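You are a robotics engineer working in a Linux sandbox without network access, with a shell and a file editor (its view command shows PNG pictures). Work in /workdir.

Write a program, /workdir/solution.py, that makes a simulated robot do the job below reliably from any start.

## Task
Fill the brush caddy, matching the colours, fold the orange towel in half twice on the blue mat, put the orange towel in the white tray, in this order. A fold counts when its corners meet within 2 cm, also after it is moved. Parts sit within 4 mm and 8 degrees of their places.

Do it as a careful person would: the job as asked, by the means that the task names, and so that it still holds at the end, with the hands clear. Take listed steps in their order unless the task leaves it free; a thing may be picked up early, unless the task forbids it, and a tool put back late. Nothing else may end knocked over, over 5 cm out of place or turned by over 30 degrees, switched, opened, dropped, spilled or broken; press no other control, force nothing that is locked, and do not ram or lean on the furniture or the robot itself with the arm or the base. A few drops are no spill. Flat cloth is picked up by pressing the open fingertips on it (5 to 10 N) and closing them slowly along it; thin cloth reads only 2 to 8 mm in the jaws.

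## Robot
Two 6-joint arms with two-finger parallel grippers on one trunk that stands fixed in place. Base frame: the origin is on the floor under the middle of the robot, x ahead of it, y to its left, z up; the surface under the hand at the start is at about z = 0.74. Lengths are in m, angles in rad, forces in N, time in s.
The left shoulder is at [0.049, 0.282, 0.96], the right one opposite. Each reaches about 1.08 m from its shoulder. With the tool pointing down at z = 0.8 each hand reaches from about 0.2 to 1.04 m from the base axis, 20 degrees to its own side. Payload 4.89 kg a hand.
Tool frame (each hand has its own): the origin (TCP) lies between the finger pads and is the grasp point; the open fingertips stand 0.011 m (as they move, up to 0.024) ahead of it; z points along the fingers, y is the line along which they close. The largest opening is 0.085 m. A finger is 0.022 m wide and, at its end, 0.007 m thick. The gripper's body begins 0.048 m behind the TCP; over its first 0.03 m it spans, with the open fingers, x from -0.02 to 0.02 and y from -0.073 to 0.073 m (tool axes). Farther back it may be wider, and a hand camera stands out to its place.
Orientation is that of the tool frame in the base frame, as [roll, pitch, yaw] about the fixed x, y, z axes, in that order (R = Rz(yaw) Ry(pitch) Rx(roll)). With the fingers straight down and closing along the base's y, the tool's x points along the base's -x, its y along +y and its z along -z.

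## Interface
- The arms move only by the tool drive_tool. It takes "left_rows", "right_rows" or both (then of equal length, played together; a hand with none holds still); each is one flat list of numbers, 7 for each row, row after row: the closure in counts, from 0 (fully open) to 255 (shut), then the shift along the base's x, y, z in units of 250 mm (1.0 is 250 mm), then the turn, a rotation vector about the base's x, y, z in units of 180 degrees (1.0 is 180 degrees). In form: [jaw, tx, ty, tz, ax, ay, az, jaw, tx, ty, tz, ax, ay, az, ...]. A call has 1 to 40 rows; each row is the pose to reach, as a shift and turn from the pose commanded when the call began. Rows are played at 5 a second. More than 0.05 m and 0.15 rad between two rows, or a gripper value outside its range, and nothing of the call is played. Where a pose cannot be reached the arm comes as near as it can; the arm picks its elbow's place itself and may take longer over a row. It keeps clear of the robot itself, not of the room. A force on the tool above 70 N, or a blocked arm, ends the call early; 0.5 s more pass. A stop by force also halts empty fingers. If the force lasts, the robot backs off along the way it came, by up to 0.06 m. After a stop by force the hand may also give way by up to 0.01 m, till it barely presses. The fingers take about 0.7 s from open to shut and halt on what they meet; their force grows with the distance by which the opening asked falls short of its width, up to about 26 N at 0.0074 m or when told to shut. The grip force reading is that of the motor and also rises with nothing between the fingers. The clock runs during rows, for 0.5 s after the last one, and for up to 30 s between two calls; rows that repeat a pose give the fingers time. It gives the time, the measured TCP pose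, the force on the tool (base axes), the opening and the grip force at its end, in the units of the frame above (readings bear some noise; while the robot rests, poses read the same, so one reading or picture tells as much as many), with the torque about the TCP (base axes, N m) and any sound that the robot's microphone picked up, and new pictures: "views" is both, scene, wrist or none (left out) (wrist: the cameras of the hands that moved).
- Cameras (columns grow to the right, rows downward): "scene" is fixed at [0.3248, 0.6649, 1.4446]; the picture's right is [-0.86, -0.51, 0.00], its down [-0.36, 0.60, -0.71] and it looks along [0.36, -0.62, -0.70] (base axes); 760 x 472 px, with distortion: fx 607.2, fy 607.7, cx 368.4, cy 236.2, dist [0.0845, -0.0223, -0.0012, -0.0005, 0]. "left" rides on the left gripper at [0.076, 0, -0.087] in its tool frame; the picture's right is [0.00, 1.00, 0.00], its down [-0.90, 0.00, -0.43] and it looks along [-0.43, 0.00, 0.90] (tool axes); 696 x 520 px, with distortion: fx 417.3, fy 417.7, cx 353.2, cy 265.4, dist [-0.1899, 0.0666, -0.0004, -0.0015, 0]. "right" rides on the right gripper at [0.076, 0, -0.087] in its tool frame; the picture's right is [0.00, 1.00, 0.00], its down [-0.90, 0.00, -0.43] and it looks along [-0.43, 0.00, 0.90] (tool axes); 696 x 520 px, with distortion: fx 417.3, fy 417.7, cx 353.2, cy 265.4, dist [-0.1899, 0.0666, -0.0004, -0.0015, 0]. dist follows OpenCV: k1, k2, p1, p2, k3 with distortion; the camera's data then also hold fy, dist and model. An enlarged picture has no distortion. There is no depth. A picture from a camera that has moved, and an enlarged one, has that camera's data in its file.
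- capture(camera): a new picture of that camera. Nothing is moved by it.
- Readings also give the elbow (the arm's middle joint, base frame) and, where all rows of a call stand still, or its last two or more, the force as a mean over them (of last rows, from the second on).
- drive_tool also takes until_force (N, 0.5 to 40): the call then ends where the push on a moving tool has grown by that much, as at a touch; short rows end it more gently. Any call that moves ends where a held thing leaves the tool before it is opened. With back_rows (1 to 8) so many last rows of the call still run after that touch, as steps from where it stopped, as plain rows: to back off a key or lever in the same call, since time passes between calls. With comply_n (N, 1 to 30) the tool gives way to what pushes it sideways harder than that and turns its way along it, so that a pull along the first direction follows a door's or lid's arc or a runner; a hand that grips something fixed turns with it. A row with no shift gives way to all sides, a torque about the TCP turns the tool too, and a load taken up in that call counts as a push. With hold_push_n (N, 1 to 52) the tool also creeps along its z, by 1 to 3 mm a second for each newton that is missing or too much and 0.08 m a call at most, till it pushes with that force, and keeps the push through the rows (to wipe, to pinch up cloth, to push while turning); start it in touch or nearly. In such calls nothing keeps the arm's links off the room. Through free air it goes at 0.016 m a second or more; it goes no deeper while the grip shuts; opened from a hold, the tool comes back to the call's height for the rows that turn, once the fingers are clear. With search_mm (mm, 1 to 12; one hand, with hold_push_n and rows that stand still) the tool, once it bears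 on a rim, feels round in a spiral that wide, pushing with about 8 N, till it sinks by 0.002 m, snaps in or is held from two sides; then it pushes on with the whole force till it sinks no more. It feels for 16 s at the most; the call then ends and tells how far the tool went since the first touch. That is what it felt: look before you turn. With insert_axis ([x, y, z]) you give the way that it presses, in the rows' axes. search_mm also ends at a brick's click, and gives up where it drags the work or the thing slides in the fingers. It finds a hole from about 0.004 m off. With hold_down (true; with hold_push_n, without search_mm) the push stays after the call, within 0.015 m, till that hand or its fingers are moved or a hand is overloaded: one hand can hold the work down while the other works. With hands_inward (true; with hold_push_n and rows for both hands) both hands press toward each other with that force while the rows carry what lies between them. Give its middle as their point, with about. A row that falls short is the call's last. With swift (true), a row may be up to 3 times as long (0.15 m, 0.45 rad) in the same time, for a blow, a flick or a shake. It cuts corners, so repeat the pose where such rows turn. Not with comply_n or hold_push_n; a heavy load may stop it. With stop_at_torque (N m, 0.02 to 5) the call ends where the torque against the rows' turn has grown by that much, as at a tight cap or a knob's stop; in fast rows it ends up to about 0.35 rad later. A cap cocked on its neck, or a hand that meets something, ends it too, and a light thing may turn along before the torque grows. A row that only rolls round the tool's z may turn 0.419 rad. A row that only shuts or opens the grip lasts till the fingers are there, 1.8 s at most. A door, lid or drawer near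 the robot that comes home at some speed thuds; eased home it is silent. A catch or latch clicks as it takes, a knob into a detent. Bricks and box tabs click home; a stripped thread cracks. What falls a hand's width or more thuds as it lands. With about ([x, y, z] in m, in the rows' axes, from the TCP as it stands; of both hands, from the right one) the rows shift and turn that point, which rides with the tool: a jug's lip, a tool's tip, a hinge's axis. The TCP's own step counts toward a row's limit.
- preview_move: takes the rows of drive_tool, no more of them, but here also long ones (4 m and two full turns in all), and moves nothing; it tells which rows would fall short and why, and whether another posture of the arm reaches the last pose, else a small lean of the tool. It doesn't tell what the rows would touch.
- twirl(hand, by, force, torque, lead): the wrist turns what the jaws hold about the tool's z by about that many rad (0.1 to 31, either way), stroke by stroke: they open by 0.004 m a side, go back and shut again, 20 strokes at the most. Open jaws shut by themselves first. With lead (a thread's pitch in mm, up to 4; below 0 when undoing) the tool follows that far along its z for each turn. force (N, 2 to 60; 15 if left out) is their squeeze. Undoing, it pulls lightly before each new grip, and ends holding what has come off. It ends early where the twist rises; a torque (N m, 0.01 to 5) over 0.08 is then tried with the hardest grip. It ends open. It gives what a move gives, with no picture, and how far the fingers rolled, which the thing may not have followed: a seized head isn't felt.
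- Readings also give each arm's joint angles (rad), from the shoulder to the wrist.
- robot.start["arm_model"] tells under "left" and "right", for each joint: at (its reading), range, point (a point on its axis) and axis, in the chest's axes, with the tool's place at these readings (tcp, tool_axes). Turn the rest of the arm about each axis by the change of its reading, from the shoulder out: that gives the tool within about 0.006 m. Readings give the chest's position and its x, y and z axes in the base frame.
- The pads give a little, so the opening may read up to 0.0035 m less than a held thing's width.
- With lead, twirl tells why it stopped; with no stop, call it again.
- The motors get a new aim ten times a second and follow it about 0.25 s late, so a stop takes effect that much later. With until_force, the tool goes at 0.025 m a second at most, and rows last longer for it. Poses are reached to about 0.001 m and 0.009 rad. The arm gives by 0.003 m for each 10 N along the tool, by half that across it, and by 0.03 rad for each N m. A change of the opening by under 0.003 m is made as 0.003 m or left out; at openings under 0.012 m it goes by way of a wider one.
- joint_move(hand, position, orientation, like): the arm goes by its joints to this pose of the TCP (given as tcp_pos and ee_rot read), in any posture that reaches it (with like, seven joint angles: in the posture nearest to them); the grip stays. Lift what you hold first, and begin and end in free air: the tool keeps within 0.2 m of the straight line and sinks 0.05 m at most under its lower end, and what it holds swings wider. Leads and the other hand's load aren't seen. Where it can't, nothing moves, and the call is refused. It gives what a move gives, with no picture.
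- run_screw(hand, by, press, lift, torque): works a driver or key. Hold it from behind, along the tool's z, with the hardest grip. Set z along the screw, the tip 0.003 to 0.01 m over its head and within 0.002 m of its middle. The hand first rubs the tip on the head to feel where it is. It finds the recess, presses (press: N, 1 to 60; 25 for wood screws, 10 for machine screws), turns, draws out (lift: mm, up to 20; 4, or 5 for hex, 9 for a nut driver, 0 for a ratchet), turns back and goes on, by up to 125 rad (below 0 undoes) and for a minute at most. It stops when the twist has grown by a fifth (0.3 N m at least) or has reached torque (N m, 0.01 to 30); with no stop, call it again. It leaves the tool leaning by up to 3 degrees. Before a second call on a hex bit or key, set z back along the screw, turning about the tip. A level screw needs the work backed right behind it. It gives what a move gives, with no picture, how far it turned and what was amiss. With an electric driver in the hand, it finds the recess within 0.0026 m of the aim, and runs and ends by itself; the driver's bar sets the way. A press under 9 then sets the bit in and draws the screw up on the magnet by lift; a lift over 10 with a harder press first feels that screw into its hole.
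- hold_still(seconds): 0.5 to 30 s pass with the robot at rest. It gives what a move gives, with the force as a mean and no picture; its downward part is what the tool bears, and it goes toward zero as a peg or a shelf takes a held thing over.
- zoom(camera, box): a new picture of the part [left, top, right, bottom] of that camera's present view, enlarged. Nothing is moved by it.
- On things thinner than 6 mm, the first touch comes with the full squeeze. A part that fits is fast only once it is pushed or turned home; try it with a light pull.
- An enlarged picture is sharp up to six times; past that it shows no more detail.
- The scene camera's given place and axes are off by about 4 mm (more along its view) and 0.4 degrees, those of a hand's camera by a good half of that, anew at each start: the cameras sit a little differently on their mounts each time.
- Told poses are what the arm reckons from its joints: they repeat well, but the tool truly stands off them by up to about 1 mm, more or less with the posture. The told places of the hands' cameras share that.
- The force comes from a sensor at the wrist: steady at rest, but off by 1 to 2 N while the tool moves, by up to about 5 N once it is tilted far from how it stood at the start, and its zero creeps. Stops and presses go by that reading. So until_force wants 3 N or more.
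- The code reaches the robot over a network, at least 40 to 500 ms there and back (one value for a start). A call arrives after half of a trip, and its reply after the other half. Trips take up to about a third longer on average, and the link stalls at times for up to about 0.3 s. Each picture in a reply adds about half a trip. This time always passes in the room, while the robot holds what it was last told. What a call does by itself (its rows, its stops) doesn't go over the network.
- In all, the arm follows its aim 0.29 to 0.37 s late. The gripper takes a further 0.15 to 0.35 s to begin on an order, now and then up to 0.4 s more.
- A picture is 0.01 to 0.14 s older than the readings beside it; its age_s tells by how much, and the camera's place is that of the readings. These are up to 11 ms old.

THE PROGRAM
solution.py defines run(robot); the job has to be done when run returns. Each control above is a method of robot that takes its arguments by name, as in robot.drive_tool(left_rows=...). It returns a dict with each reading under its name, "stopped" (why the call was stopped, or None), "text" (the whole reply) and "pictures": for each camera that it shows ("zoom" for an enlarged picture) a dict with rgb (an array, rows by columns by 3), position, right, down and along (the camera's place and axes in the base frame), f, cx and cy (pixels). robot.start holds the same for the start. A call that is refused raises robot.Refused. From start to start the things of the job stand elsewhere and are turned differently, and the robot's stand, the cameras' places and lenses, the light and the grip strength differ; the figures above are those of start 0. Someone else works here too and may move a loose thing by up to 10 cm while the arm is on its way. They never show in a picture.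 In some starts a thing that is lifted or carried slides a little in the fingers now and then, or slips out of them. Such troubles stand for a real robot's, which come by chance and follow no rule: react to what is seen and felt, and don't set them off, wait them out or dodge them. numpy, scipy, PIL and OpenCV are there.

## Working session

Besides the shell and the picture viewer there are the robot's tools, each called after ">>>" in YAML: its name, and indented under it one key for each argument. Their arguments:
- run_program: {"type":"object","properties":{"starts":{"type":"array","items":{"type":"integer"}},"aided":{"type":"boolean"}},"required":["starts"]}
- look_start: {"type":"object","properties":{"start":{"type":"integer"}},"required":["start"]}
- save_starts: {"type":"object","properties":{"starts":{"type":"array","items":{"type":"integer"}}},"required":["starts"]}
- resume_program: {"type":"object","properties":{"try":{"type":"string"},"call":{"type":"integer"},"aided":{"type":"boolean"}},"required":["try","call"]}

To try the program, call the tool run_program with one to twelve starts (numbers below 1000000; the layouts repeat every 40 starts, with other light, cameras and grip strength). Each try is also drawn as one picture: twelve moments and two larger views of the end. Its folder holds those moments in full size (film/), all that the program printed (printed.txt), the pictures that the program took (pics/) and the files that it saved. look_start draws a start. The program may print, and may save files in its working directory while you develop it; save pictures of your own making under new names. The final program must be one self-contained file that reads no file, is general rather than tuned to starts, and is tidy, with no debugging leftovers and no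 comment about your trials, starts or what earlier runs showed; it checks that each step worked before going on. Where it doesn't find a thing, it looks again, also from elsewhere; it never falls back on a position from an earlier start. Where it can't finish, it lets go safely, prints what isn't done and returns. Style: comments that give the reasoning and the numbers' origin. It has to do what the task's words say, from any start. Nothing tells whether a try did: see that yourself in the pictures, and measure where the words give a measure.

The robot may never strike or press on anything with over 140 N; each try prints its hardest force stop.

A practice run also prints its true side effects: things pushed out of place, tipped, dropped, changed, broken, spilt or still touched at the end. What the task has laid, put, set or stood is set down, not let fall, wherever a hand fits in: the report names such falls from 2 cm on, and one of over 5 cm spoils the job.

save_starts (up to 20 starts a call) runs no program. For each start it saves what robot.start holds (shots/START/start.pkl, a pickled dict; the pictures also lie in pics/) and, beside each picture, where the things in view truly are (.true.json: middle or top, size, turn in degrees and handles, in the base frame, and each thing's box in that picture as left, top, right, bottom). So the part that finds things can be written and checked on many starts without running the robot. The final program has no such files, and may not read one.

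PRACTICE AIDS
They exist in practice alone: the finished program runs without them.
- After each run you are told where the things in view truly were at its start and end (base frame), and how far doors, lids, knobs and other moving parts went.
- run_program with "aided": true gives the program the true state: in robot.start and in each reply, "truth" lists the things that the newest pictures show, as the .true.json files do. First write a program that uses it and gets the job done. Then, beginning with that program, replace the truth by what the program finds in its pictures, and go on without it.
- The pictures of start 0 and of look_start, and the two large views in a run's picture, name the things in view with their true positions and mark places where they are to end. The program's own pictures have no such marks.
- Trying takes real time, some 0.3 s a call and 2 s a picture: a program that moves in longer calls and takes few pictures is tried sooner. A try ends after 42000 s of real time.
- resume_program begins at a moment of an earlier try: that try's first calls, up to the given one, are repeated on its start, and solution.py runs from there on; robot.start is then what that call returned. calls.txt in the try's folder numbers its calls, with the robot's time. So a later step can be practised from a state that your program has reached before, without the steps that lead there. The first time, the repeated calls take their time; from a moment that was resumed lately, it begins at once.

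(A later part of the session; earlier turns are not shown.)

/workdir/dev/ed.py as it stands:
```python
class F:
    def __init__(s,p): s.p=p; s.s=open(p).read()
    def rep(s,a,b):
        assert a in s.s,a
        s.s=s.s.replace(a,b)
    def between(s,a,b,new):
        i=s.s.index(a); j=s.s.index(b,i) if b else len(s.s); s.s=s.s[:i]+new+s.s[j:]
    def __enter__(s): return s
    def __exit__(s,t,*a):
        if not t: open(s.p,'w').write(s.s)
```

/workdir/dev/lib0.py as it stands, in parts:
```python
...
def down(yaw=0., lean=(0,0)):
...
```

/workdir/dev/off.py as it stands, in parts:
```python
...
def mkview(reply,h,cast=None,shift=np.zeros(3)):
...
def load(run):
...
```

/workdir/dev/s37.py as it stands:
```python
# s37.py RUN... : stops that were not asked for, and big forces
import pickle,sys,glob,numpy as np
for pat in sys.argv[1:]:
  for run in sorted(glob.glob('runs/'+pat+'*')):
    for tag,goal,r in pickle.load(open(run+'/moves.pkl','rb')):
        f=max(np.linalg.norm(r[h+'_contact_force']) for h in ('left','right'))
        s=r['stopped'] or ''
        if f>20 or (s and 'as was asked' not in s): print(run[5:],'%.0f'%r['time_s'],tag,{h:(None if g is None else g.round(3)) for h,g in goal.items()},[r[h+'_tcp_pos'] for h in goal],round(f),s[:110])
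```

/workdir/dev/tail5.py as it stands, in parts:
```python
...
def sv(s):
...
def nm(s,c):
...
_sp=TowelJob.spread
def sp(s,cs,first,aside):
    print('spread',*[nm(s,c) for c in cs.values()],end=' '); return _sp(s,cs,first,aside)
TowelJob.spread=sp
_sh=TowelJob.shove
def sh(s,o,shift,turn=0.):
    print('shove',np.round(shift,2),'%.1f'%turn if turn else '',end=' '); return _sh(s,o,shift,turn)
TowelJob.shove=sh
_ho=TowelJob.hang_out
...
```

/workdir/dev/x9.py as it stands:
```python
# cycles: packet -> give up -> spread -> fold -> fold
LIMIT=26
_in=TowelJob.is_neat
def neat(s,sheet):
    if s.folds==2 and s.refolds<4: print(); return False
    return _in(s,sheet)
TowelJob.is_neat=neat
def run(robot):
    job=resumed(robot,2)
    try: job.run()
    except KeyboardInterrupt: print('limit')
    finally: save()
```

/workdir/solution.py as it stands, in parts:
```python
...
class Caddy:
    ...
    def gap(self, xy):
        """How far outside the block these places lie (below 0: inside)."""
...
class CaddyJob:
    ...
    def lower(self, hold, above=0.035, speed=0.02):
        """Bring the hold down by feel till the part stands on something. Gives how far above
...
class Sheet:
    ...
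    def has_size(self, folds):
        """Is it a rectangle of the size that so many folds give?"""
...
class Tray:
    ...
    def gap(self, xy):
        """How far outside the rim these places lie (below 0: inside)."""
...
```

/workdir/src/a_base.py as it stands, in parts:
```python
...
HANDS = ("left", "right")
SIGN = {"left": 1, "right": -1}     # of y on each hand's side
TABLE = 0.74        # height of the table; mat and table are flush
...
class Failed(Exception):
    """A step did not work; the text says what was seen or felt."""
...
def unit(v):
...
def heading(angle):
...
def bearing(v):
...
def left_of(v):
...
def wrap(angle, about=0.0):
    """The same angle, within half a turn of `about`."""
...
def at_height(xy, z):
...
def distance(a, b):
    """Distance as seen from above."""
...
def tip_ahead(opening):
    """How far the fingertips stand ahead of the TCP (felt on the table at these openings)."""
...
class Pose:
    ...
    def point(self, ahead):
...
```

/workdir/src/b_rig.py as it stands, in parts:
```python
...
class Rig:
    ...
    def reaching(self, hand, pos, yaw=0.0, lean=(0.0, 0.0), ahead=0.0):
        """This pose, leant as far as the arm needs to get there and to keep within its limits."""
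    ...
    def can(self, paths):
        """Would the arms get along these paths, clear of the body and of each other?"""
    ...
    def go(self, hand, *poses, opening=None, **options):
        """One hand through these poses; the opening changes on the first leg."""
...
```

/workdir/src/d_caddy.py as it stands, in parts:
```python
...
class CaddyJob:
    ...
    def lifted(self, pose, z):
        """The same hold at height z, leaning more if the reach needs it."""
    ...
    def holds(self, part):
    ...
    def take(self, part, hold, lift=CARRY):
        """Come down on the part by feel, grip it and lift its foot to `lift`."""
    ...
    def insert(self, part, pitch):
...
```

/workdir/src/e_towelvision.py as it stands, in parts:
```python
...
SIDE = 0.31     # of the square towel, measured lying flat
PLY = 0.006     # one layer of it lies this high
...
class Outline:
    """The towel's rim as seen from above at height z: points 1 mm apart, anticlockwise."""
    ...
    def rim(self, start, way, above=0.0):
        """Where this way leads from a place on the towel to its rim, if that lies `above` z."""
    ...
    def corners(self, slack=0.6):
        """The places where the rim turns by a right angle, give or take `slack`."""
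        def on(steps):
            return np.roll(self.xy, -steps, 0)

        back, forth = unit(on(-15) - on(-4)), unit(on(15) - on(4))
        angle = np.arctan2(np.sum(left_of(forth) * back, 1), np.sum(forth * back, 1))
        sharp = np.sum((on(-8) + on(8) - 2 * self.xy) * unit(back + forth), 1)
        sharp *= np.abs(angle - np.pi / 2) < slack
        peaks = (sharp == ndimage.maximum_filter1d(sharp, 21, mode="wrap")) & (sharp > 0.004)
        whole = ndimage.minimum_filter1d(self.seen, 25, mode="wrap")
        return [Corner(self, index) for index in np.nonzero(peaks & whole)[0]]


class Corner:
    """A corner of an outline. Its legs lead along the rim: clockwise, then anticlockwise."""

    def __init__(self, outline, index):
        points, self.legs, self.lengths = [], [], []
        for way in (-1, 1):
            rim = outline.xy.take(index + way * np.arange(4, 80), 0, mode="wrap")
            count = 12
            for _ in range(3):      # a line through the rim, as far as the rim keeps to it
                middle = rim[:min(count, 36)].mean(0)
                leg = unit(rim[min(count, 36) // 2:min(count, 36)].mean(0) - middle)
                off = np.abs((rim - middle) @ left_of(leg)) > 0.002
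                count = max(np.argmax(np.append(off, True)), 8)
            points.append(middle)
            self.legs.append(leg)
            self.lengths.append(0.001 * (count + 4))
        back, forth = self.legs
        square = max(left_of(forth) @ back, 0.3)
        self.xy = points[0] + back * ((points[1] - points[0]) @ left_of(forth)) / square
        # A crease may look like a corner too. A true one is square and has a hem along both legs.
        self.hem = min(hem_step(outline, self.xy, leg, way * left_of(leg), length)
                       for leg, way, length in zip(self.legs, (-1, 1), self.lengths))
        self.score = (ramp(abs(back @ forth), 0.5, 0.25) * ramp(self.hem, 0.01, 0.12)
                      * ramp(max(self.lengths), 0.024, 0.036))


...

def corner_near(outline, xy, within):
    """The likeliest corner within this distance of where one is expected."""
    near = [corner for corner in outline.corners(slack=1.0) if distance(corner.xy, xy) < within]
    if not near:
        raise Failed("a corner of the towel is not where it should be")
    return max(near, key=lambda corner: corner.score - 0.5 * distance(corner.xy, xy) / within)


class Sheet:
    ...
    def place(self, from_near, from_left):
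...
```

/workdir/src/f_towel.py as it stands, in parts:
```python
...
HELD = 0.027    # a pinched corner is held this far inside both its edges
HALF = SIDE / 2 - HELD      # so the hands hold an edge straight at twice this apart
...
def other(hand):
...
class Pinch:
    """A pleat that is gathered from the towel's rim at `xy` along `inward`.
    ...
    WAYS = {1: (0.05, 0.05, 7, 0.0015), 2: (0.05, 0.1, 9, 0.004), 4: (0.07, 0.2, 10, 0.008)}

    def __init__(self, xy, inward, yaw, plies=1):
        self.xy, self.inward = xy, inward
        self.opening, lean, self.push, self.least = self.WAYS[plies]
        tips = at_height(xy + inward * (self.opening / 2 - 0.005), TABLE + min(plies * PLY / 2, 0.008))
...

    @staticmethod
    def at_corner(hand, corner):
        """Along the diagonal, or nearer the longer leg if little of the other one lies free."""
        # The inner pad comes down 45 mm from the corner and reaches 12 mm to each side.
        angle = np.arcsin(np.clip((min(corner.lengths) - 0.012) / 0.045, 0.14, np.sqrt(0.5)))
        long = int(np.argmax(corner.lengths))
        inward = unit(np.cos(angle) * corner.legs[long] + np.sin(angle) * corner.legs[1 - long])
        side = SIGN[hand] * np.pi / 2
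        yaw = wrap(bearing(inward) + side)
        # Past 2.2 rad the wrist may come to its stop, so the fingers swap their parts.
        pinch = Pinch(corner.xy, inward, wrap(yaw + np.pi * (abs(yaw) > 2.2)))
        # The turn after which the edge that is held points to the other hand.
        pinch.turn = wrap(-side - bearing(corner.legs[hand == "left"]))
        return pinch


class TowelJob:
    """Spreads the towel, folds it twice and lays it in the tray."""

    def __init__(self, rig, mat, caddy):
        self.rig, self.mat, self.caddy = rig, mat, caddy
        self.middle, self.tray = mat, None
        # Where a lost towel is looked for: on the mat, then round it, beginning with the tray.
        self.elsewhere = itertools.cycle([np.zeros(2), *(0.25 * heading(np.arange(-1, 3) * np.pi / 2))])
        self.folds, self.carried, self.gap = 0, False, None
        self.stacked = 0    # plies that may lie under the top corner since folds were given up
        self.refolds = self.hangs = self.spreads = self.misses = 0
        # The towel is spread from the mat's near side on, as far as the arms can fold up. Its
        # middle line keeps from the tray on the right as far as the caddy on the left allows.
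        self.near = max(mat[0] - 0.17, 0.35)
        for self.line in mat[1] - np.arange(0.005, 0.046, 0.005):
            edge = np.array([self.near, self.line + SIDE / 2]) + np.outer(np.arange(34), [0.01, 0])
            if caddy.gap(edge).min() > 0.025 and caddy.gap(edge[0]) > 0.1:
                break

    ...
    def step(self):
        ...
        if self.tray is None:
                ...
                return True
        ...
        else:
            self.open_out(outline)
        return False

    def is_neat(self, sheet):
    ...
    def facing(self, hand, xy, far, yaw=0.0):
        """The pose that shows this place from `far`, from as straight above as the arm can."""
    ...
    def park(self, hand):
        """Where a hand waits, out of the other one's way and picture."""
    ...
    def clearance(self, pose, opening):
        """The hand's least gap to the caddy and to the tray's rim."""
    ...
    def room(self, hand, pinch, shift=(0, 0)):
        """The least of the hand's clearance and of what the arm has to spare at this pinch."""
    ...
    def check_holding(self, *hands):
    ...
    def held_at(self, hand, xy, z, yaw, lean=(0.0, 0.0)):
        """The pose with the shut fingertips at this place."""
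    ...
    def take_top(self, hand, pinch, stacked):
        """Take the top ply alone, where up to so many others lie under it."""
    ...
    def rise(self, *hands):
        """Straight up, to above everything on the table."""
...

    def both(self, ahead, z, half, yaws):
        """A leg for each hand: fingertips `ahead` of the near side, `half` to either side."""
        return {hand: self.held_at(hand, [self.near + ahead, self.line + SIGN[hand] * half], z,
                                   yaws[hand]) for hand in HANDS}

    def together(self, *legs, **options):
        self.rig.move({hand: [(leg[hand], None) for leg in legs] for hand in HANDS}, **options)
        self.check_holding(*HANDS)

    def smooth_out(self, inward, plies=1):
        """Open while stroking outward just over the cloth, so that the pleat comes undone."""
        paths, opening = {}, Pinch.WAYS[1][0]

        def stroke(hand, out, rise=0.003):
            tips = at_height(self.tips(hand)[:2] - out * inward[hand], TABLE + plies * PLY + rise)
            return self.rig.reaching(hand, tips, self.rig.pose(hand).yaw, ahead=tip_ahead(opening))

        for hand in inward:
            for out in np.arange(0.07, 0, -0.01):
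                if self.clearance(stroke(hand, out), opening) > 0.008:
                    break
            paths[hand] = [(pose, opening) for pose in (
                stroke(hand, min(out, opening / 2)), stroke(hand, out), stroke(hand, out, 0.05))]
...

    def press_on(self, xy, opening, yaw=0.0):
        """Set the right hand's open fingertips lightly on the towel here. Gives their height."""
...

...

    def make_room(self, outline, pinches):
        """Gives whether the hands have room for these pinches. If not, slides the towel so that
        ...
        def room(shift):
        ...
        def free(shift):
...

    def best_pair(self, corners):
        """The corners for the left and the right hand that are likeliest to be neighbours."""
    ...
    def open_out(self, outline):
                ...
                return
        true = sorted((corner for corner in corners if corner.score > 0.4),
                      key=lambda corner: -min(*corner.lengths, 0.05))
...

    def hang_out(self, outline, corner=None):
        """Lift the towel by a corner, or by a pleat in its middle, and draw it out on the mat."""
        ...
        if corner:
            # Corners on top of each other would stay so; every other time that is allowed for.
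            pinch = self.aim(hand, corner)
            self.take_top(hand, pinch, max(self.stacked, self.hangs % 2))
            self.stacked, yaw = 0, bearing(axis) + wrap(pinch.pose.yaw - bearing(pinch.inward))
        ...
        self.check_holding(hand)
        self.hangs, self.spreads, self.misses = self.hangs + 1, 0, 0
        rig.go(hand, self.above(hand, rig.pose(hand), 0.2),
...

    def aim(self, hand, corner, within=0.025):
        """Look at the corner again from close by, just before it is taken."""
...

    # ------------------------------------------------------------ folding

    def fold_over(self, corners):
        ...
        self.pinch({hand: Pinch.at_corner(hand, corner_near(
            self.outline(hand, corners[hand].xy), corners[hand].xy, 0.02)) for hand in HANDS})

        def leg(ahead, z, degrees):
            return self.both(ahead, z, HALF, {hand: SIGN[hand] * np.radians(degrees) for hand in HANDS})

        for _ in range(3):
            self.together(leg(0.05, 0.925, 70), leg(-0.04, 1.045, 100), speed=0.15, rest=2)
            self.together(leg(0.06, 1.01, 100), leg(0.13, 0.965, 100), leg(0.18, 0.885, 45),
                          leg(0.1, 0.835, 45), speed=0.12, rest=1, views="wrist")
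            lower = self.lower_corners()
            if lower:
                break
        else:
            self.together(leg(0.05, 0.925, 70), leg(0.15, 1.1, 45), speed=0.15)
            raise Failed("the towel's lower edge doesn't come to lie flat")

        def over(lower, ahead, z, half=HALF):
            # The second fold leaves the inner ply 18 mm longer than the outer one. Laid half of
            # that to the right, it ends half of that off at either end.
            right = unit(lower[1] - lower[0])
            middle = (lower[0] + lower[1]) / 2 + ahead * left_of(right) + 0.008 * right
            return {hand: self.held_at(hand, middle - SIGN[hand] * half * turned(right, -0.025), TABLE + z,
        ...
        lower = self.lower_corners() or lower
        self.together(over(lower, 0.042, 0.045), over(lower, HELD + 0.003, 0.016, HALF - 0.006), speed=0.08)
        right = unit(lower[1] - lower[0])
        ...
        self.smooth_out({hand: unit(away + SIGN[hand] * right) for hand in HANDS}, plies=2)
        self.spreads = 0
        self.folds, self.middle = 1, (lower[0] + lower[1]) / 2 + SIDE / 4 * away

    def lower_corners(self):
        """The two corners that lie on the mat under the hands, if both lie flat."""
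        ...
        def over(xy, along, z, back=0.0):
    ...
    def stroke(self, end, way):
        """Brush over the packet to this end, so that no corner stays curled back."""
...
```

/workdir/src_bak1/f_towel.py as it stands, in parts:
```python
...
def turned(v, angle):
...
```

View /workdir/view/a.png

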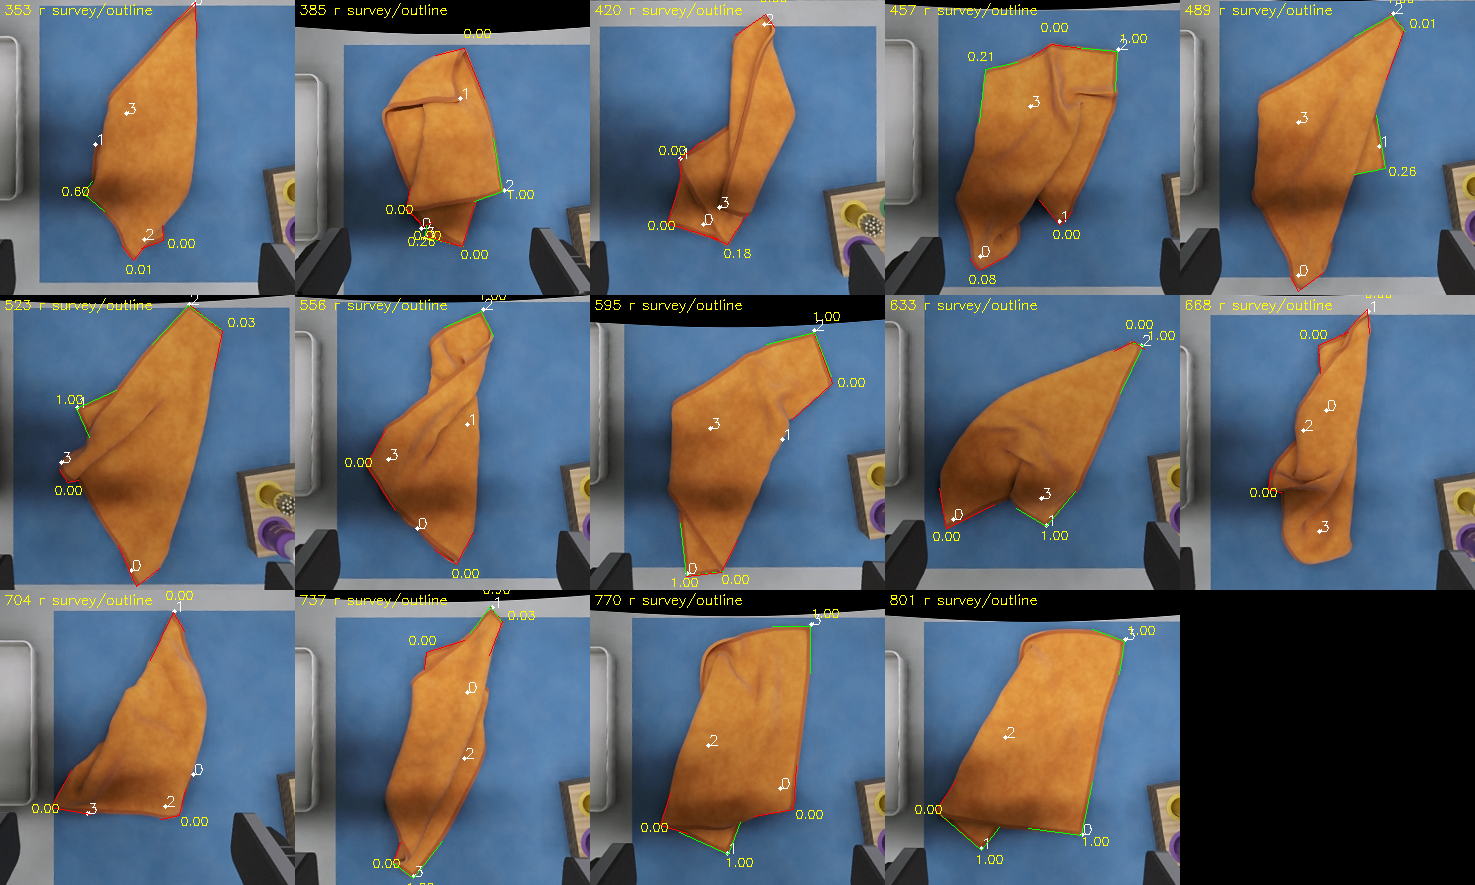

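```bash
cd /workdir && cp -r src src_bak4 && cat dev/s39.py && cat > /tmp/e.py <<'EOF'
import sys; sys.path.insert(0,'dev')
from ed import F
with F('src/e_towelvision.py') as f:
    f.rep('''        return [Corner(self, index) for index in np.nonzero(peaks & whole)[0]]

''','''        return [Corner(self, index) for index in np.nonzero(peaks & whole)[0]]

    def straights(self):
        """Places 2 cm apart where the rim runs straight."""
        sag = distance(np.roll(self.xy, 20, 0) + np.roll(self.xy, -20, 0), 2 * self.xy)
        good = ndimage.minimum_filter1d(self.seen & (sag < 0.008), 11, mode="wrap")
        return [Straight(self, index) for index in range(0, len(good), 20) if good[index]]


class Straight:
    """A place on a straight part of the rim. It stands in for a corner that is tucked under."""

    score, lengths = 0.0, (0.04, 0.04)

    def __init__(self, outline, index):
        self.index, self.xy = index, outline.xy[index]
        behind, ahead = outline.xy.take([index - 15, index + 15], 0, mode="wrap")
        self.legs = [turned(unit(ahead - behind), angle) for angle in (0.75 * np.pi, 0.25 * np.pi)]

''')
    f.rep('''        points, self.legs, self.lengths = [], [], []
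''','''        self.index, self.legs, self.lengths, points = index, [], [], []
''')
with F('src/f_towel.py') as f:
    f.between('''    @staticmethod
    def at_corner''','''class TowelJob:''','''    @staticmethod
    def at_corner(hand, corner, far=False):
        """Along the diagonal, or nearer the longer leg if little of the other one lies free."""
        # The inner pad comes down 45 mm from the corner and reaches 12 mm to each side.
        angle = np.arcsin(np.clip((min(corner.lengths) - 0.012) / 0.045, 0.14, np.sqrt(0.5)))
        long = int(np.argmax(corner.lengths))
        inward = unit(np.cos(angle) * corner.legs[long] + np.sin(angle) * corner.legs[1 - long])
        side = SIGN[hand] * np.pi / 2
        yaw = wrap(bearing(inward) + side)
        # Past 2.2 rad the wrist may come to its stop, so the fingers swap their parts.
        pinch = Pinch(corner.xy, inward, wrap(yaw + np.pi * (abs(yaw) > 2.2)))
        # The turn after which the towel's near edge, or its `far` one, points to the other hand.
        pinch.turn = wrap(-side - bearing(corner.legs[(hand == "left") != far]))
        return pinch


class Hold:
    """Two places for the hands, which follow each other anticlockwise round the towel. The rim
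    between them becomes the near edge, or the far one if the hands need to turn less for that."""

    def __init__(self, first, last):
        self.apart, self.true = distance(first.xy, last.xy), first.score * last.score
        # Two true corners a side apart are neighbours for sure; all else is a guess.
        self.sure = self.true > 0.2 and self.apart > SIDE - 0.04
        for self.far in (False, True):
            self.corners = dict(zip(HANDS, (last, first) if self.far else (first, last)))
            self.pinches = {hand: Pinch.at_corner(hand, corner, self.far)
                            for hand, corner in self.corners.items()}
            self.turn = max(abs(pinch.turn) for pinch in self.pinches.values())
            if self.turn < (1.6 if self.sure else 1.9):
                break


''')
    f.rep("self.refolds = self.hangs = self.spreads = self.misses = 0","self.refolds = self.hangs = self.misses = 0\n        self.spreads = []   # the holds tried since the towel was last hung out or folded")
    f.between('''    def both(self''','''    def together''','''    def both(self, ahead, z, half, yaws):
        """A leg for each hand: fingertips `ahead` of the near side, `half` to either side.
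        A hand leans away from the caddy or the tray if it would come close."""
        leg = {}
        for hand in HANDS:
            for lean in np.arange(0, 0.45, 0.1):
                leg[hand] = self.held_at(hand, [self.near + ahead, self.line + SIGN[hand] * half],
                                         z, yaws[hand], (0, SIGN[hand] * lean))
                if self.clearance(leg[hand], 0.03) > 0.012:
                    break
        return leg

''')
    f.rep('''            tips = at_height(self.tips(hand)[:2] - out * inward[hand], TABLE + plies * PLY + rise)
            return self.rig.reaching(hand, tips, self.rig.pose(hand).yaw, ahead=tip_ahead(opening))
''','''            tips = at_height(self.tips(hand)[:2] - out * inward[hand], TABLE + plies * PLY + rise)
            now = self.rig.pose(hand)
            return self.rig.reaching(hand, tips, now.yaw, now.lean, tip_ahead(opening))
''')
    f.between('''    def press_on''','''    def make_room''','''    def press_on(self, xy, opening):
        """Set the right hand's open fingertips lightly on the towel here. Gives their height."""
        def tips(z):
            return self.rig.reaching("right", at_height(xy, z), ahead=tip_ahead(opening))

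        self.rig.go("right", tips(TABLE + 0.13), tips(TABLE + 0.07), opening=opening, rest=1)
        self.rig.go("right", tips(TABLE + 0.002), speed=0.015, until_force=3)
        return self.rig.pose("right").point(tip_ahead(opening))[2]

    def shove(self, outline, shift):
        """Slide the towel. Pressed in its middle it moves as a whole, as the mat is smooth."""
        tips = at_height(outline.core + shift, self.press_on(outline.core, 0.07))
        self.rig.go("right", self.rig.reaching("right", tips, ahead=tip_ahead(0.07)),
                    speed=0.05, rest=1)
        self.rise("right")
        self.middle = outline.middle + shift

''')
    f.between('''    def best_pair''','''    def hang_out''','''    def holds(self, outline):
        """The holds by which the towel may be spread, the most promising first."""
        corners, ranked = outline.corners(), []
        guesses = sum(not hold.sure for hold in self.spreads)
        for first, last in itertools.permutations(corners + outline.straights(), 2):
            if max(first.score, last.score) < 0.4:
                continue
            # True corners may lie close together. Any other place has to be far enough from the
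            # corner for both hands; then the corner's other edge hangs free and lands in the open.
            hold, way = Hold(first, last), (last.index - first.index) % len(outline.xy)
            legs = [min(*place.lengths, 0.05) for place in (first, last)]
            # One of the two has to lie well open, to be still free when the other is lifted.
            if ((0.1 if hold.true > 0.2 else 0.26) < hold.apart < SIDE + 0.02 and max(legs) > 0.033
                    and hold.turn < 1.9 and len(self.spreads) < 5 and (hold.sure or guesses < 2)):
                passed = sum(corner.score for corner in corners
                             if 0 < (corner.index - first.index) % len(outline.xy) < way)
                ranked.append((hold.true + 0.3 * (first.score + last.score) + 15 * sum(legs)
                               - 0.2 * hold.turn - 0.2 * hold.far - passed
                               - 3 * max(0.001 * way - SIDE, 0), hold))
        return [hold for _, hold in sorted(ranked, key=lambda trial: -trial[0])]

    def aside(self, hand, hold):
        """Where the corner that is taken first waits, so that the other hand has room."""
        stays, pinch = hold.corners[other(hand)].xy, hold.pinches[other(hand)].pose
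        between, taken = hold.corners[hand].xy - stays, hold.pinches[hand].pose
        apart = np.clip(hold.apart - 0.03, 0.22, 0.25)
        for toward in (0.0, 0.5, 1.0, 2.0):     # along the edge if it can, else more to its side
            xy = stays + apart * unit(unit(between) + [0, toward * SIGN[hand]])
            pose = self.held_at(hand, xy, TABLE + 0.09, taken.yaw)
            look = self.facing(other(hand), stays, 0.25, pinch.yaw)
            if self.clearance(pose, 0.02) > 0.015 and self.rig.can({
                    hand: [(taken, None)] + [(pose, None)] * 3,
                    other(hand): [(self.park(other(hand)), None)] * 2 + [(look, None), (pinch, None)]}):
                return pose
        return None

    def open_out(self, outline):
        """Spread the towel with both hands; or else hang it out by one corner, to stretch it."""
        for hold in self.holds(outline)[:4] if self.stacked < 2 else []:
            if not self.make_room(outline, hold.pinches):
                return
            # The more covered corner is taken first, as lifting the other one might bury it.
            first = min(HANDS, key=lambda hand: (isinstance(hold.corners[hand], Corner),
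                                                 min(*hold.corners[hand].lengths, 0.04)))
            if aside := self.aside(first, hold):
                self.spreads.append(hold)
                self.spread(hold, first, aside)
                return
        true = sorted((corner for corner in outline.corners() if corner.score > 0.4),
                      key=lambda corner: -min(*corner.lengths, 0.05))
        # A corner that couldn't be taken is passed over the next time.
        corner = (true + [None])[self.misses % (len(true) + 1)]
        if not corner or self.make_room(outline, {"right": Pinch.at_corner("right", corner)}):
            self.hang_out(outline, corner)

''')
    f.rep("every other time that is allowed for","every third time that is allowed for")
    f.rep("self.hangs % 2))","self.hangs % 3 // 2))")
    f.rep("self.hangs + 1, 0, 0","self.hangs + 1, [], 0")
    f.rep("        self.spreads = 0\n","        self.spreads = []\n")
    f.between('''    def aim(self''','''    # ------------------------------------------------------------ folding''','''    def aim(self, hand, corner, far=False, within=0.025):
        """Look at the corner again from close by, just before it is taken."""
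        yaw = Pinch.at_corner(hand, corner).pose.yaw
        for _ in range(2):
            outline = self.look(hand, corner.xy, 0.25, yaw)
            seen = corner_near(outline.corners(slack=1.0) if isinstance(corner, Corner)
                               else outline.straights(), corner.xy, within)
            moved, corner, within = distance(seen.xy, corner.xy), seen, 0.025
            if moved < 0.03:
                break
        pinch = Pinch.at_corner(hand, corner, far)
        if self.room(hand, pinch) < 0.003:
            raise Failed(f"the {hand} hand has no room at its corner")
        return pinch

    def spread(self, hold, first, aside):
        """Let the towel hang from both hands and draw it flat onto the mat."""
        rig, second = self.rig, other(first)
        rig.go(second, self.park(second), roughly=True)
        pinches = {first: self.aim(first, hold.corners[first], hold.far)}
        self.take_top(first, pinches[first], self.stacked)
        rig.go(first, aside, speed=0.1)
        self.check_holding(first)
        pinches[second] = self.aim(second, hold.corners[second], hold.far, within=0.07)
        self.take_top(second, pinches[second], self.stacked)
        self.stacked = 0
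        yaws = {hand: pinch.pose.yaw + pinch.turn for hand, pinch in pinches.items()}
        left, right = map(self.tips, HANDS)
        half, slant = distance(left, right) / 2, wrap(bearing(left - right) - np.pi / 2)

        def swung(rest):
            """The hands go round each other to stand side by side, with this much still to go."""
            middle = rest * (left + right) / 2 + (1 - rest) * np.array([self.near + 0.12, self.line, 0.95])
            return {hand: self.held_at(hand, middle[:2] + SIGN[hand] * half * left_of(heading(rest * slant)),
                                       middle[2], yaws[hand] - rest * pinches[hand].turn) for hand in HANDS}

        def leg(before, z):
            """So far before the place where the held edge is set down."""
            return self.both(2 * HALF - before if hold.far else before, z, half, yaws)

        self.together(*map(swung, (0.67, 0.33, 0)), self.both(0.15, 1.1, half, yaws), speed=0.15, rest=2)
        self.together(self.both(0.15, 1.1, SIDE / 2 - 0.008, yaws), speed=0.015, until_force=3)
        half = distance(*map(self.tips, HANDS)) / 2 - 0.003
        self.together(leg(0.27, 1.1), speed=0.15, rest=3)
        self.together(leg(0.27, 1.045), leg(0.05, 0.785), leg(0.0, TABLE + 0.01), speed=0.12)
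        self.smooth_out({hand: turned(pinch.inward, pinch.turn) for hand, pinch in pinches.items()})
        self.middle = np.array([self.near + HALF, self.line])

''')
    f.rep('''            self.outline(hand, corners[hand].xy), corners[hand].xy, 0.02))''','''            self.outline(hand, corners[hand].xy).corners(slack=1.0), corners[hand].xy, 0.02))''')
with F('src/e_towelvision.py') as f:
    f.rep('def corner_near(outline, xy, within):','def corner_near(corners, xy, within):')
    f.rep('for corner in outline.corners(slack=1.0) if','for corner in corners if')
with F('dev/tail5.py') as f:
    f.between('def sp(s','TowelJob.spread=sp','''def sp(s,hold,first,aside):
    print('spread',*[nm(s,c) if isinstance(c,Corner) else 'X' for c in hold.corners.values()],'far' if hold.far else '',end=' '); return _sp(s,hold,first,aside)
''')
    f.between('def sh(s','TowelJob.shove=sh','''def sh(s,o,shift):
    print('shove',np.round(shift,2),end=' '); return _sh(s,o,shift)
''')
EOF
python /tmp/e.py
```

```text
# choice of pair on the first heap of each logged run
exec(open('/workdir/dev/off.py').read())
job=TowelJob.__new__(TowelJob); job.spreads=0; out=[]
for pat in sys.argv[1:]:
  for run in sorted(glob.glob('runs/'+pat+'*')):
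    L=pickle.load(open(run+'/log.pkl','rb')); k=[i for i,x in enumerate(L) if 'spread' in x[0]][0]
    tag,h,r,cast,sh=[x for x in L[:k] if x[0].endswith('survey')][-1]
    tr=r['truth']; T={t['name']:t for t in (tr['things'] if isinstance(tr,dict) else tr)}['orange towel']; oc=np.array(T['own_corners'])
    o=Outline(mkview(r,h,cast,sh),np.array(T['centre'][:2])); p=job.best_pair(o.corners())
    out.append(''.join('%d%s'%(distance(oc,c.xy).argmin(),'' if distance(oc,c.xy).min()<.012 else '?') for c in p)+':%.1f,%.1f'%tuple(q.turn for q in map(Pinch.at_corner,HANDS,p)))
print(*out)
```

```bash
cd /workdir && cat > dev/s39.py <<'EOF'
# choice of hold on the first heap of each logged run (or with "all": on every survey)
exec(open('/workdir/dev/off.py').read())
job=TowelJob.__new__(TowelJob); job.spreads=[]; out=[]
ALL=sys.argv[1]=='all'
for pat in sys.argv[1+ALL:]:
  for run in sorted(glob.glob('runs/'+pat+'*')):
    L=pickle.load(open(run+'/log.pkl','rb')); sv=lambda x:'survey' in x[0][-16:] and x[1]=='right'
    if ALL: todo=[x for x,y in zip(L,L[1:]+[('',0)]) if sv(x) and not (sv(y) and y[2]['time_s']-x[2]['time_s']<5)]
    else: k=[i for i,x in enumerate(L) if 'spread' in x[0]][0]; todo=[[x for x in L[:k] if sv(x)][-1]]
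    for tag,h,r,cast,sh in todo:
      tr=r['truth']; T={t['name']:t for t in (tr['things'] if isinstance(tr,dict) else tr)}['orange towel']; oc=np.array(T['own_corners'])
      o=Outline(mkview(r,h,cast,sh),np.array(T['centre'][:2])); t0=time.time(); H=job.holds(o)
      nm=lambda c:'X' if isinstance(c,Straight) else '%d%s'%(distance(oc,c.xy).argmin(),'' if distance(oc,c.xy).min()<.012 else '?')
      out.append(('[%.0f]'%r['time_s'] if ALL else '')+('-' if not H else ''.join(map(nm,H[0].corners.values()))+'f'*H[0].far+':%.1f/%.2f'%(H[0].turn,H[0].apart)))
print(*out, time.time()-t0)
EOF
python dev/s39.py 045 046 058; python dev/s39.py all 065 063
```

```text
12:0.5/0.15 12:0.7/0.14 12:0.9/0.14 12:0.7/0.13 12:0.5/0.13 12:0.9/0.13 12:0.8/0.13 12:0.8/0.15 12:1.1/0.14 12:1.0/0.15 12:1.1/0.14 12:0.6/0.15 12:0.9/0.13 12:0.9/0.13 12:0.3/0.13 12:0.7/0.13 12:0.9/0.14 12:0.7/0.15 12:0.5/0.15 12:0.8/0.14 12:0.7/0.17 12:1.1/0.14 12:1.0/0.15 12:1.1/0.14 12:0.6/0.15 12:0.9/0.13 12:0.3/0.12 12:0.5/0.15 12:0.8/0.14 12:0.3/0.14 0.02750396728515625
[328]0?1:1.7/0.22 [362]0X:0.4/0.27 [376]0X:0.4/0.27 [419]2X:0.3/0.27 [472]10f:0.4/0.32 [488]10f:0.1/0.32 [501]10f:0.1/0.32 [513]10f:0.1/0.32 [526]10f:0.1/0.32 [538]10f:0.1/0.32 [551]10f:0.1/0.32 [563]10f:0.1/0.32 [576]10f:0.1/0.32 [611]0X:0.7/0.27 [647]01?:0.5/0.20 [685]21?f:1.5/0.30 [722]21:0.5/0.22 [756]X2:0.7/0.26 [788]2X:0.5/0.27 [803]2X:0.4/0.27 [854]X2f:0.5/0.27 [890]23?:0.7/0.28 [939]12:1.6/0.31 [957]23:0.9/0.19 [991]- [1024]- [321]0?1:1.7/0.22 [353]X1?:1.6/0.29 [385]23f:0.3/0.13 [420]- [457]23?:0.2/0.20 [489]1?2:1.4/0.23 [523]21:0.8/0.23 [556]23?:1.1/0.29 [595]2X:0.8/0.26 [633]21f:1.1/0.31 [668]- [704]- [737]1X:0.9/0.28 [770]3X:0.4/0.27 [801]01f:0.9/0.15 0.04744076728820801
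```

```bash
cd /workdir && cat src/*.py dev/hooks.py dev/tail5.py dev/x9.py > solution.py
```

```text
(no output)
```

>>> resume_program:
  try: "058_start96"
  call: 144
  aided: true

```text
start 96: the program ran to its end; ended at 1211 s after 405 calls; force stops 0; side effects: none; picture: runs/066_start96/film.png
truly, at the start (base frame, m): brush caddy middle [0.829, 0.141, 0.758], turned -81.0 degrees; red dauber brush middle [0.624, 0.354, 0.784], turned 154.0 degrees; green dauber brush middle [0.711, 0.254, 0.784], turned 159.0 degrees; yellow dauber brush middle [0.697, 0.153, 0.784], turned 42.0 degrees; black dauber brush middle [0.68, 0.338, 0.784], turned -162.0 degrees; teal bottle middle [0.614, 0.223, 0.79], turned -31.0 degrees; purple bottle middle [0.568, 0.163, 0.79], turned -85.0 degrees; orange towel middle [0.845, -0.115, 0.759], its own corners [[0.796, -0.014, 0.743], [0.762, -0.122, 0.743], [0.825, -0.258, 0.743], [0.844, -0.037, 0.775]], 32% lying open; blue mat top [0.745, -0.08, 0.74], turned 90.0 degrees; tray top [0.705, -0.43, 0.744], turned -90.0 degrees; white tray middle [0.705, -0.43, 0.755], turned -90.0 degrees
truly, at the end (base frame, m): brush caddy middle [0.828, 0.141, 0.758], turned -81.0 degrees; red dauber brush middle [0.792, 0.192, 0.792], turned 143.0 degrees; green dauber brush middle [0.8, 0.136, 0.792], turned 117.0 degrees; yellow dauber brush middle [0.809, 0.081, 0.792], turned 4.0 degrees; black dauber brush middle [0.855, 0.145, 0.792], turned -150.0 degrees; teal bottle middle [0.847, 0.201, 0.798], turned -82.0 degrees; purple bottle middle [0.864, 0.09, 0.798], turned -92.0 degrees; orange towel middle [0.637, -0.231, 0.752], its own corners [[0.558, -0.301, 0.753], [0.567, -0.305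, 0.75], [0.562, -0.301, 0.743], [0.561, -0.3, 0.76]], 27% lying open; blue mat top [0.745, -0.08, 0.74], turned 90.0 degrees; tray top [0.704, -0.435, 0.744], turned -88.0 degrees; white tray middle [0.704, -0.435, 0.755], turned -88.0 degrees
t323 f2 (3,10)(0,-6)(-2,-1)(-3,-3) max 16 est 19 | 
The folds are not neat; opening the towel again
t328 open 0.26 162x171 0.95 | hang 1 peel3+ t362 open 0.54 432x173 0.70 | shove [-0.03 -0.01] t376 open 0.54 426x174 0.71 | spread X 2 far t432 open 0.58 279x310 0.66 | spread 0 1  t487 open 1.0 318x320 0.97 | t522 f1 (4,-17)(1,1) | t563 f2 (3,-4)(0,-2)(1,-2)(-2,7) max 11 est 11 | 
The folds are not neat; opening the towel again
t567 open 0.26 164x168 0.96 | shove [0.   0.03] t582 open 0.26 165x167 0.96 | hang 0? peel3+ t620 open 0.37 160x320 0.72 | spread 3 2? far t675 open 0.51 164x325 0.95 | shove [-0.13  0.05] t692 open 0.52 166x327 0.93 | spread 3 2 far t745 open 0.55 189x325 0.88 | shove [-0.14  0.02] t762 open 0.54 193x317 0.88 | spread 3 2 far t812 open 0.99 320x317 0.96 | t846 f1 (9,-20)(15,6) | t886 f2 (1,7)(9,-6)(-5,-11)(-6,8) max 21 est 15 | 
The folds are not neat; opening the towel again
t890 open 0.27 174x168 0.94 | shove [0.   0.04] t904 open 0.27 174x167 0.94 | hang 1? peel3+ t939 open 0.29 336x143 0.58 | spread 3 2 far t994 open 0.46 214x302 0.69 | hang None t1028 open 0.22 204x162 0.70 | spread 3 1 far t1083 open 0.37 191x326 0.58 | spread 0 1  t1138 open 1.0 318x318 0.98 | t1172 f1 (-2,-20)(8,-1) | t1211 f2 (-4,1)(5,-3)(0,1)(-1,2) max 10 est 4 | limit
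```

```bash
cd /workdir && RES=.0015 COLS=6 python dev/s36.py 066_start96 376,432,522,620,675,745,812,846,886,939,994,1028,1083,1138,1172,1211; python dev/s37.py 066; python dev/s38.py 066
```

```text
sp/spread 41 [(10, '066_start96', 1116), (19, '066_start96', 464), (38, '066_start96', 1120)]
aim 12 [(36, '066_start96', 1102), (66, '066_start96', 956), (74, '066_start96', 394)]
take_top/pinch 55 [(38, '066_start96', 452), (42, '066_start96', 459), (44, '066_start96', 454)]
step/fold_over 15 [(48, '066_start96', 1153), (49, '066_start96', 827), (50, '066_start96', 502)]
fold_across 10 [(49, '066_start96', 864), (51, '066_start96', 540), (52, '066_start96', 1189)]
step/fold_across 16 [(57, '066_start96', 866), (59, '066_start96', 542), (60, '066_start96', 1191)]
```

View /workdir/view/a.png

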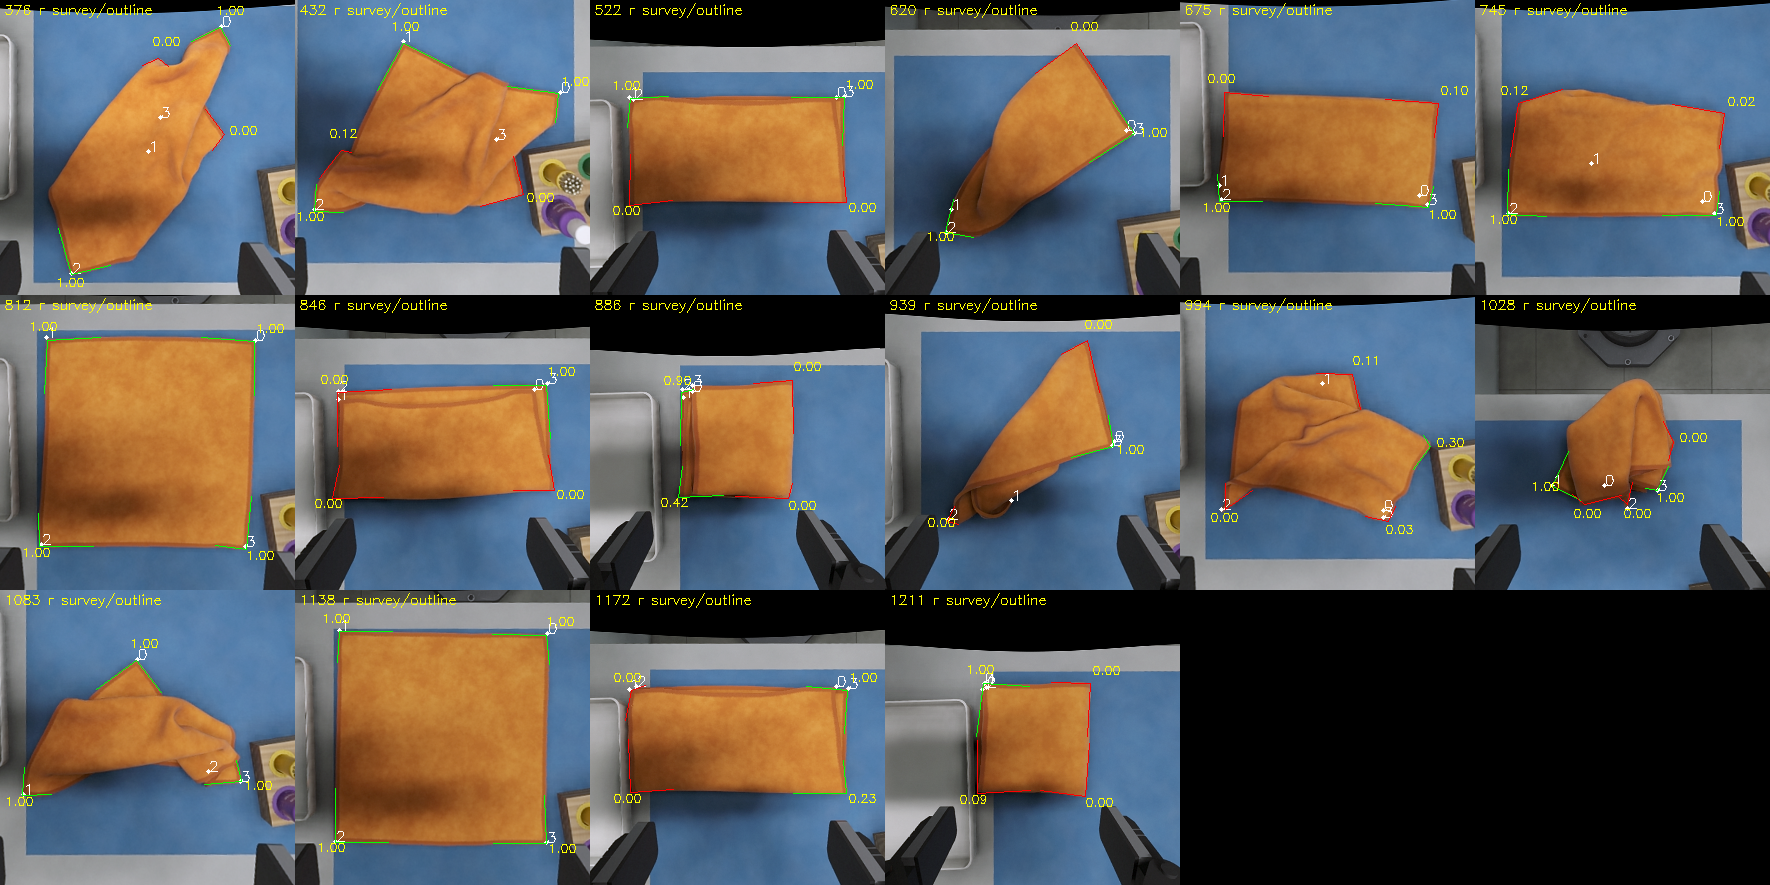

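```bash
cd /workdir && python - <<'EOF'
exec(open('/workdir/dev/off.py').read())
L=pickle.load(open('runs/066_start96/log.pkl','rb'))
for i,(tag,h,r,cast,sh) in enumerate(L):
    t=r['time_s']
    if 486<t<523 or 811<t<847 or 1137<t<1173:
        tr=r['truth']; T={t['name']:t for t in (tr['things'] if isinstance(tr,dict) else tr)}
        oc=np.array(T['orange towel']['own_corners'])
        print(i,'%.0f'%t,tag[-24:],h[0],(oc*1000).round().astype(int).tolist(),'%.1f %.1f'%(r['left_grip_width']*1e3,r['right_grip_width']*1e3), T.get('white tray',{}).get('centre'))
EOF
```

```text
40 487 sv/survey r [[545, 31, 749], [555, -277, 753], [866, -264, 743], [858, 50, 743]] 84.8 85.2 None
41 487 sv/survey/outline r [[545, 31, 749], [555, -277, 753], [866, -264, 743], [858, 50, 743]] 84.8 85.2 None
42 490 step/fold_over/outline l [[545, 31, 749], [555, -277, 753], [866, -264, 743], [858, 50, 743]] 84.8 85.2 [0.705, -0.43, 0.755]
43 490 step/fold_over/outline r [[545, 31, 749], [555, -277, 753], [866, -264, 743], [858, 50, 743]] 84.8 85.2 [0.705, -0.43, 0.755]
44 508 er/lower_corners/outline l [[675, 3, 855], [673, -251, 852], [592, -296, 745], [571, 19, 746]] 2.8 4.8 [0.705, -0.43, 0.755]
45 508 er/lower_corners/outline r [[675, 3, 855], [673, -251, 852], [592, -296, 745], [571, 19, 746]] 2.8 4.8 [0.705, -0.43, 0.755]
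46 511 er/lower_corners/outline l [[649, -14, 844], [656, -267, 841], [592, -297, 745], [573, 19, 746]] 2.8 4.8 [0.705, -0.43, 0.755]
47 511 er/lower_corners/outline r [[649, -14, 844], [656, -267, 841], [592, -297, 745], [573, 19, 746]] 2.8 4.8 [0.705, -0.43, 0.755]
48 522 sv/survey r [[578, -2, 755], [580, -301, 759], [579, -302, 745], [574, 15, 745]] 85.2 84.8 [0.704, -0.435, 0.755]
49 522 sv/survey/outline r [[578, -2, 755], [580, -301, 759], [579, -302, 745], [574, 15, 745]] 85.2 84.8 [0.704, -0.435, 0.755]
109 812 sv/survey r [[553, 40, 743], [552, -272, 753], [860, -283, 743], [864, 24, 743]] 85.2 85.2 None
110 812 sv/survey/outline r [[553, 40, 743], [552, -272, 753], [860, -283, 743], [864, 24, 743]] 85.2 85.2 None
111 814 step/fold_over/outline l [[553, 40, 743], [552, -272, 753], [860, -283, 743], [864, 24, 743]] 85.2 85.2 [0.704, -0.435, 0.755]
112 814 step/fold_over/outline r [[553, 40, 743], [552, -272, 753], [860, -283, 743], [864, 24, 743]] 85.2 85.2 [0.704, -0.435, 0.755]
113 832 er/lower_corners/outline l [[672, 3, 837], [675, -252, 853], [579, -297, 745], [568, 15, 749]] 5.6 2.8 [0.704, -0.435, 0.755]
114 832 er/lower_corners/outline r [[672, 3, 837], [675, -252, 853], [579, -297, 745], [568, 15, 749]] 5.6 2.8 [0.704, -0.435, 0.755]
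115 836 er/lower_corners/outline l [[641, -21, 827], [646, -275, 842], [579, -297, 745], [568, 15, 749]] 5.6 2.8 [0.704, -0.435, 0.755]
116 836 er/lower_corners/outline r [[641, -21, 827], [646, -275, 842], [579, -297, 745], [568, 15, 749]] 5.6 2.8 [0.704, -0.435, 0.755]
117 846 sv/survey r [[577, -5, 749], [593, -291, 757], [578, -297, 745], [568, 15, 749]] 85.2 85.2 [0.704, -0.435, 0.755]
118 846 sv/survey/outline r [[577, -5, 749], [593, -291, 757], [578, -297, 745], [568, 15, 749]] 85.2 85.2 [0.704, -0.435, 0.755]
174 1138 sv/survey r [[546, 31, 747], [542, -279, 751], [857, -287, 743], [859, 30, 743]] 85.2 85.2 None
175 1138 sv/survey/outline r [[546, 31, 747], [542, -279, 751], [857, -287, 743], [859, 30, 743]] 85.2 85.2 None
176 1140 step/fold_over/outline l [[546, 31, 747], [542, -279, 751], [857, -287, 743], [859, 30, 743]] 85.2 85.2 [0.704, -0.435, 0.755]
177 1140 step/fold_over/outline r [[546, 31, 747], [542, -279, 751], [857, -287, 743], [859, 30, 743]] 85.2 85.2 [0.704, -0.435, 0.755]
178 1158 er/lower_corners/outline l [[679, 7, 851], [675, -253, 847], [578, -309, 743], [561, 7, 749]] 4.0 4.8 [0.704, -0.435, 0.755]
179 1158 er/lower_corners/outline r [[679, 7, 851], [675, -253, 847], [578, -309, 743], [561, 7, 749]] 4.0 4.8 [0.704, -0.435, 0.755]
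180 1161 er/lower_corners/outline l [[640, -23, 840], [645, -282, 837], [577, -310, 743], [563, 8, 750]] 4.0 4.8 [0.704, -0.435, 0.755]
181 1161 er/lower_corners/outline r [[640, -23, 840], [645, -282, 837], [577, -310, 743], [563, 8, 750]] 4.0 4.8 [0.704, -0.435, 0.755]
182 1172 sv/survey r [[566, -12, 753], [571, -311, 760], [563, -310, 743], [568, 8, 750]] 85.2 84.8 [0.704, -0.435, 0.755]
183 1172 sv/survey/outline r [[566, -12, 753], [571, -311, 760], [563, -310, 743], [568, 8, 750]] 85.2 84.8 [0.704, -0.435, 0.755]
```

```bash
cd /workdir && cat > /tmp/e.py <<'EOF'
import sys; sys.path.insert(0,'dev')
from ed import F
with F('src/f_towel.py') as f:
    f.rep('''            for out in np.arange(0.07, 0, -0.01):
                if self.clearance(stroke(hand, out), opening) > 0.008:
                    break
''','''            out = 0.01
            while out < 0.065 and self.clearance(stroke(hand, out + 0.01), opening) > 0.008:
                out += 0.01
''')
    f.rep('''        else:
            self.open_out(outline)
''','''        else:
            self.stacked = max(self.stacked, int(sheet.has_size(1)))
            self.open_out(outline)
''')
    f.rep('''    def both(self, ahead, z, half, yaws):
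        """A leg for each hand: fingertips `ahead` of the near side, `half` to either side.
''','''    def both(self, ahead, z, half, yaws, left=0.0):
        """A leg for each hand: fingertips `ahead` of the near side, `half` to either side.
''')
    f.rep("self.line + SIGN[hand] * half],\n","self.line + left + SIGN[hand] * half],\n")
    f.between('''        def leg(ahead, z, degrees):''','''        def over(lower''','''        def leg(ahead, z, degrees):
            return self.both(ahead, z, HALF, {hand: SIGN[hand] * np.radians(degrees) for hand in HANDS}, left)

        left = 0.0
        for tries_left in (2, 1, 0):
            self.together(leg(0.05, 0.925, 70), leg(-0.04, 1.045, 100), speed=0.15, rest=2)
            self.together(leg(0.06, 1.01, 100), leg(0.13, 0.965, 100), leg(0.18, 0.885, 45),
                          leg(0.1, 0.835, 45), speed=0.12, rest=1, views="wrist")
            if lower := self.lower_corners():
                # The towel may hang askew. The right hand needs 25 mm between it and the tray.
                short = 0.025 - self.tray.gap(lower[1] + [HELD, 0])
                if short < 0.005 or not tries_left:
                    break
                left = min(left + short, 0.03)
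        else:
            self.together(leg(0.05, 0.925, 70), leg(0.15, 1.1, 45), speed=0.15)
            raise Failed("the towel's lower edge doesn't come to lie flat")

''')
    f.rep("HALF - 0.006), speed=0.08)","HALF - 0.0085), speed=0.08)")
EOF
python /tmp/e.py; cat src/*.py dev/hooks.py dev/tail5.py > solution.py
```

```text
(no output)
```

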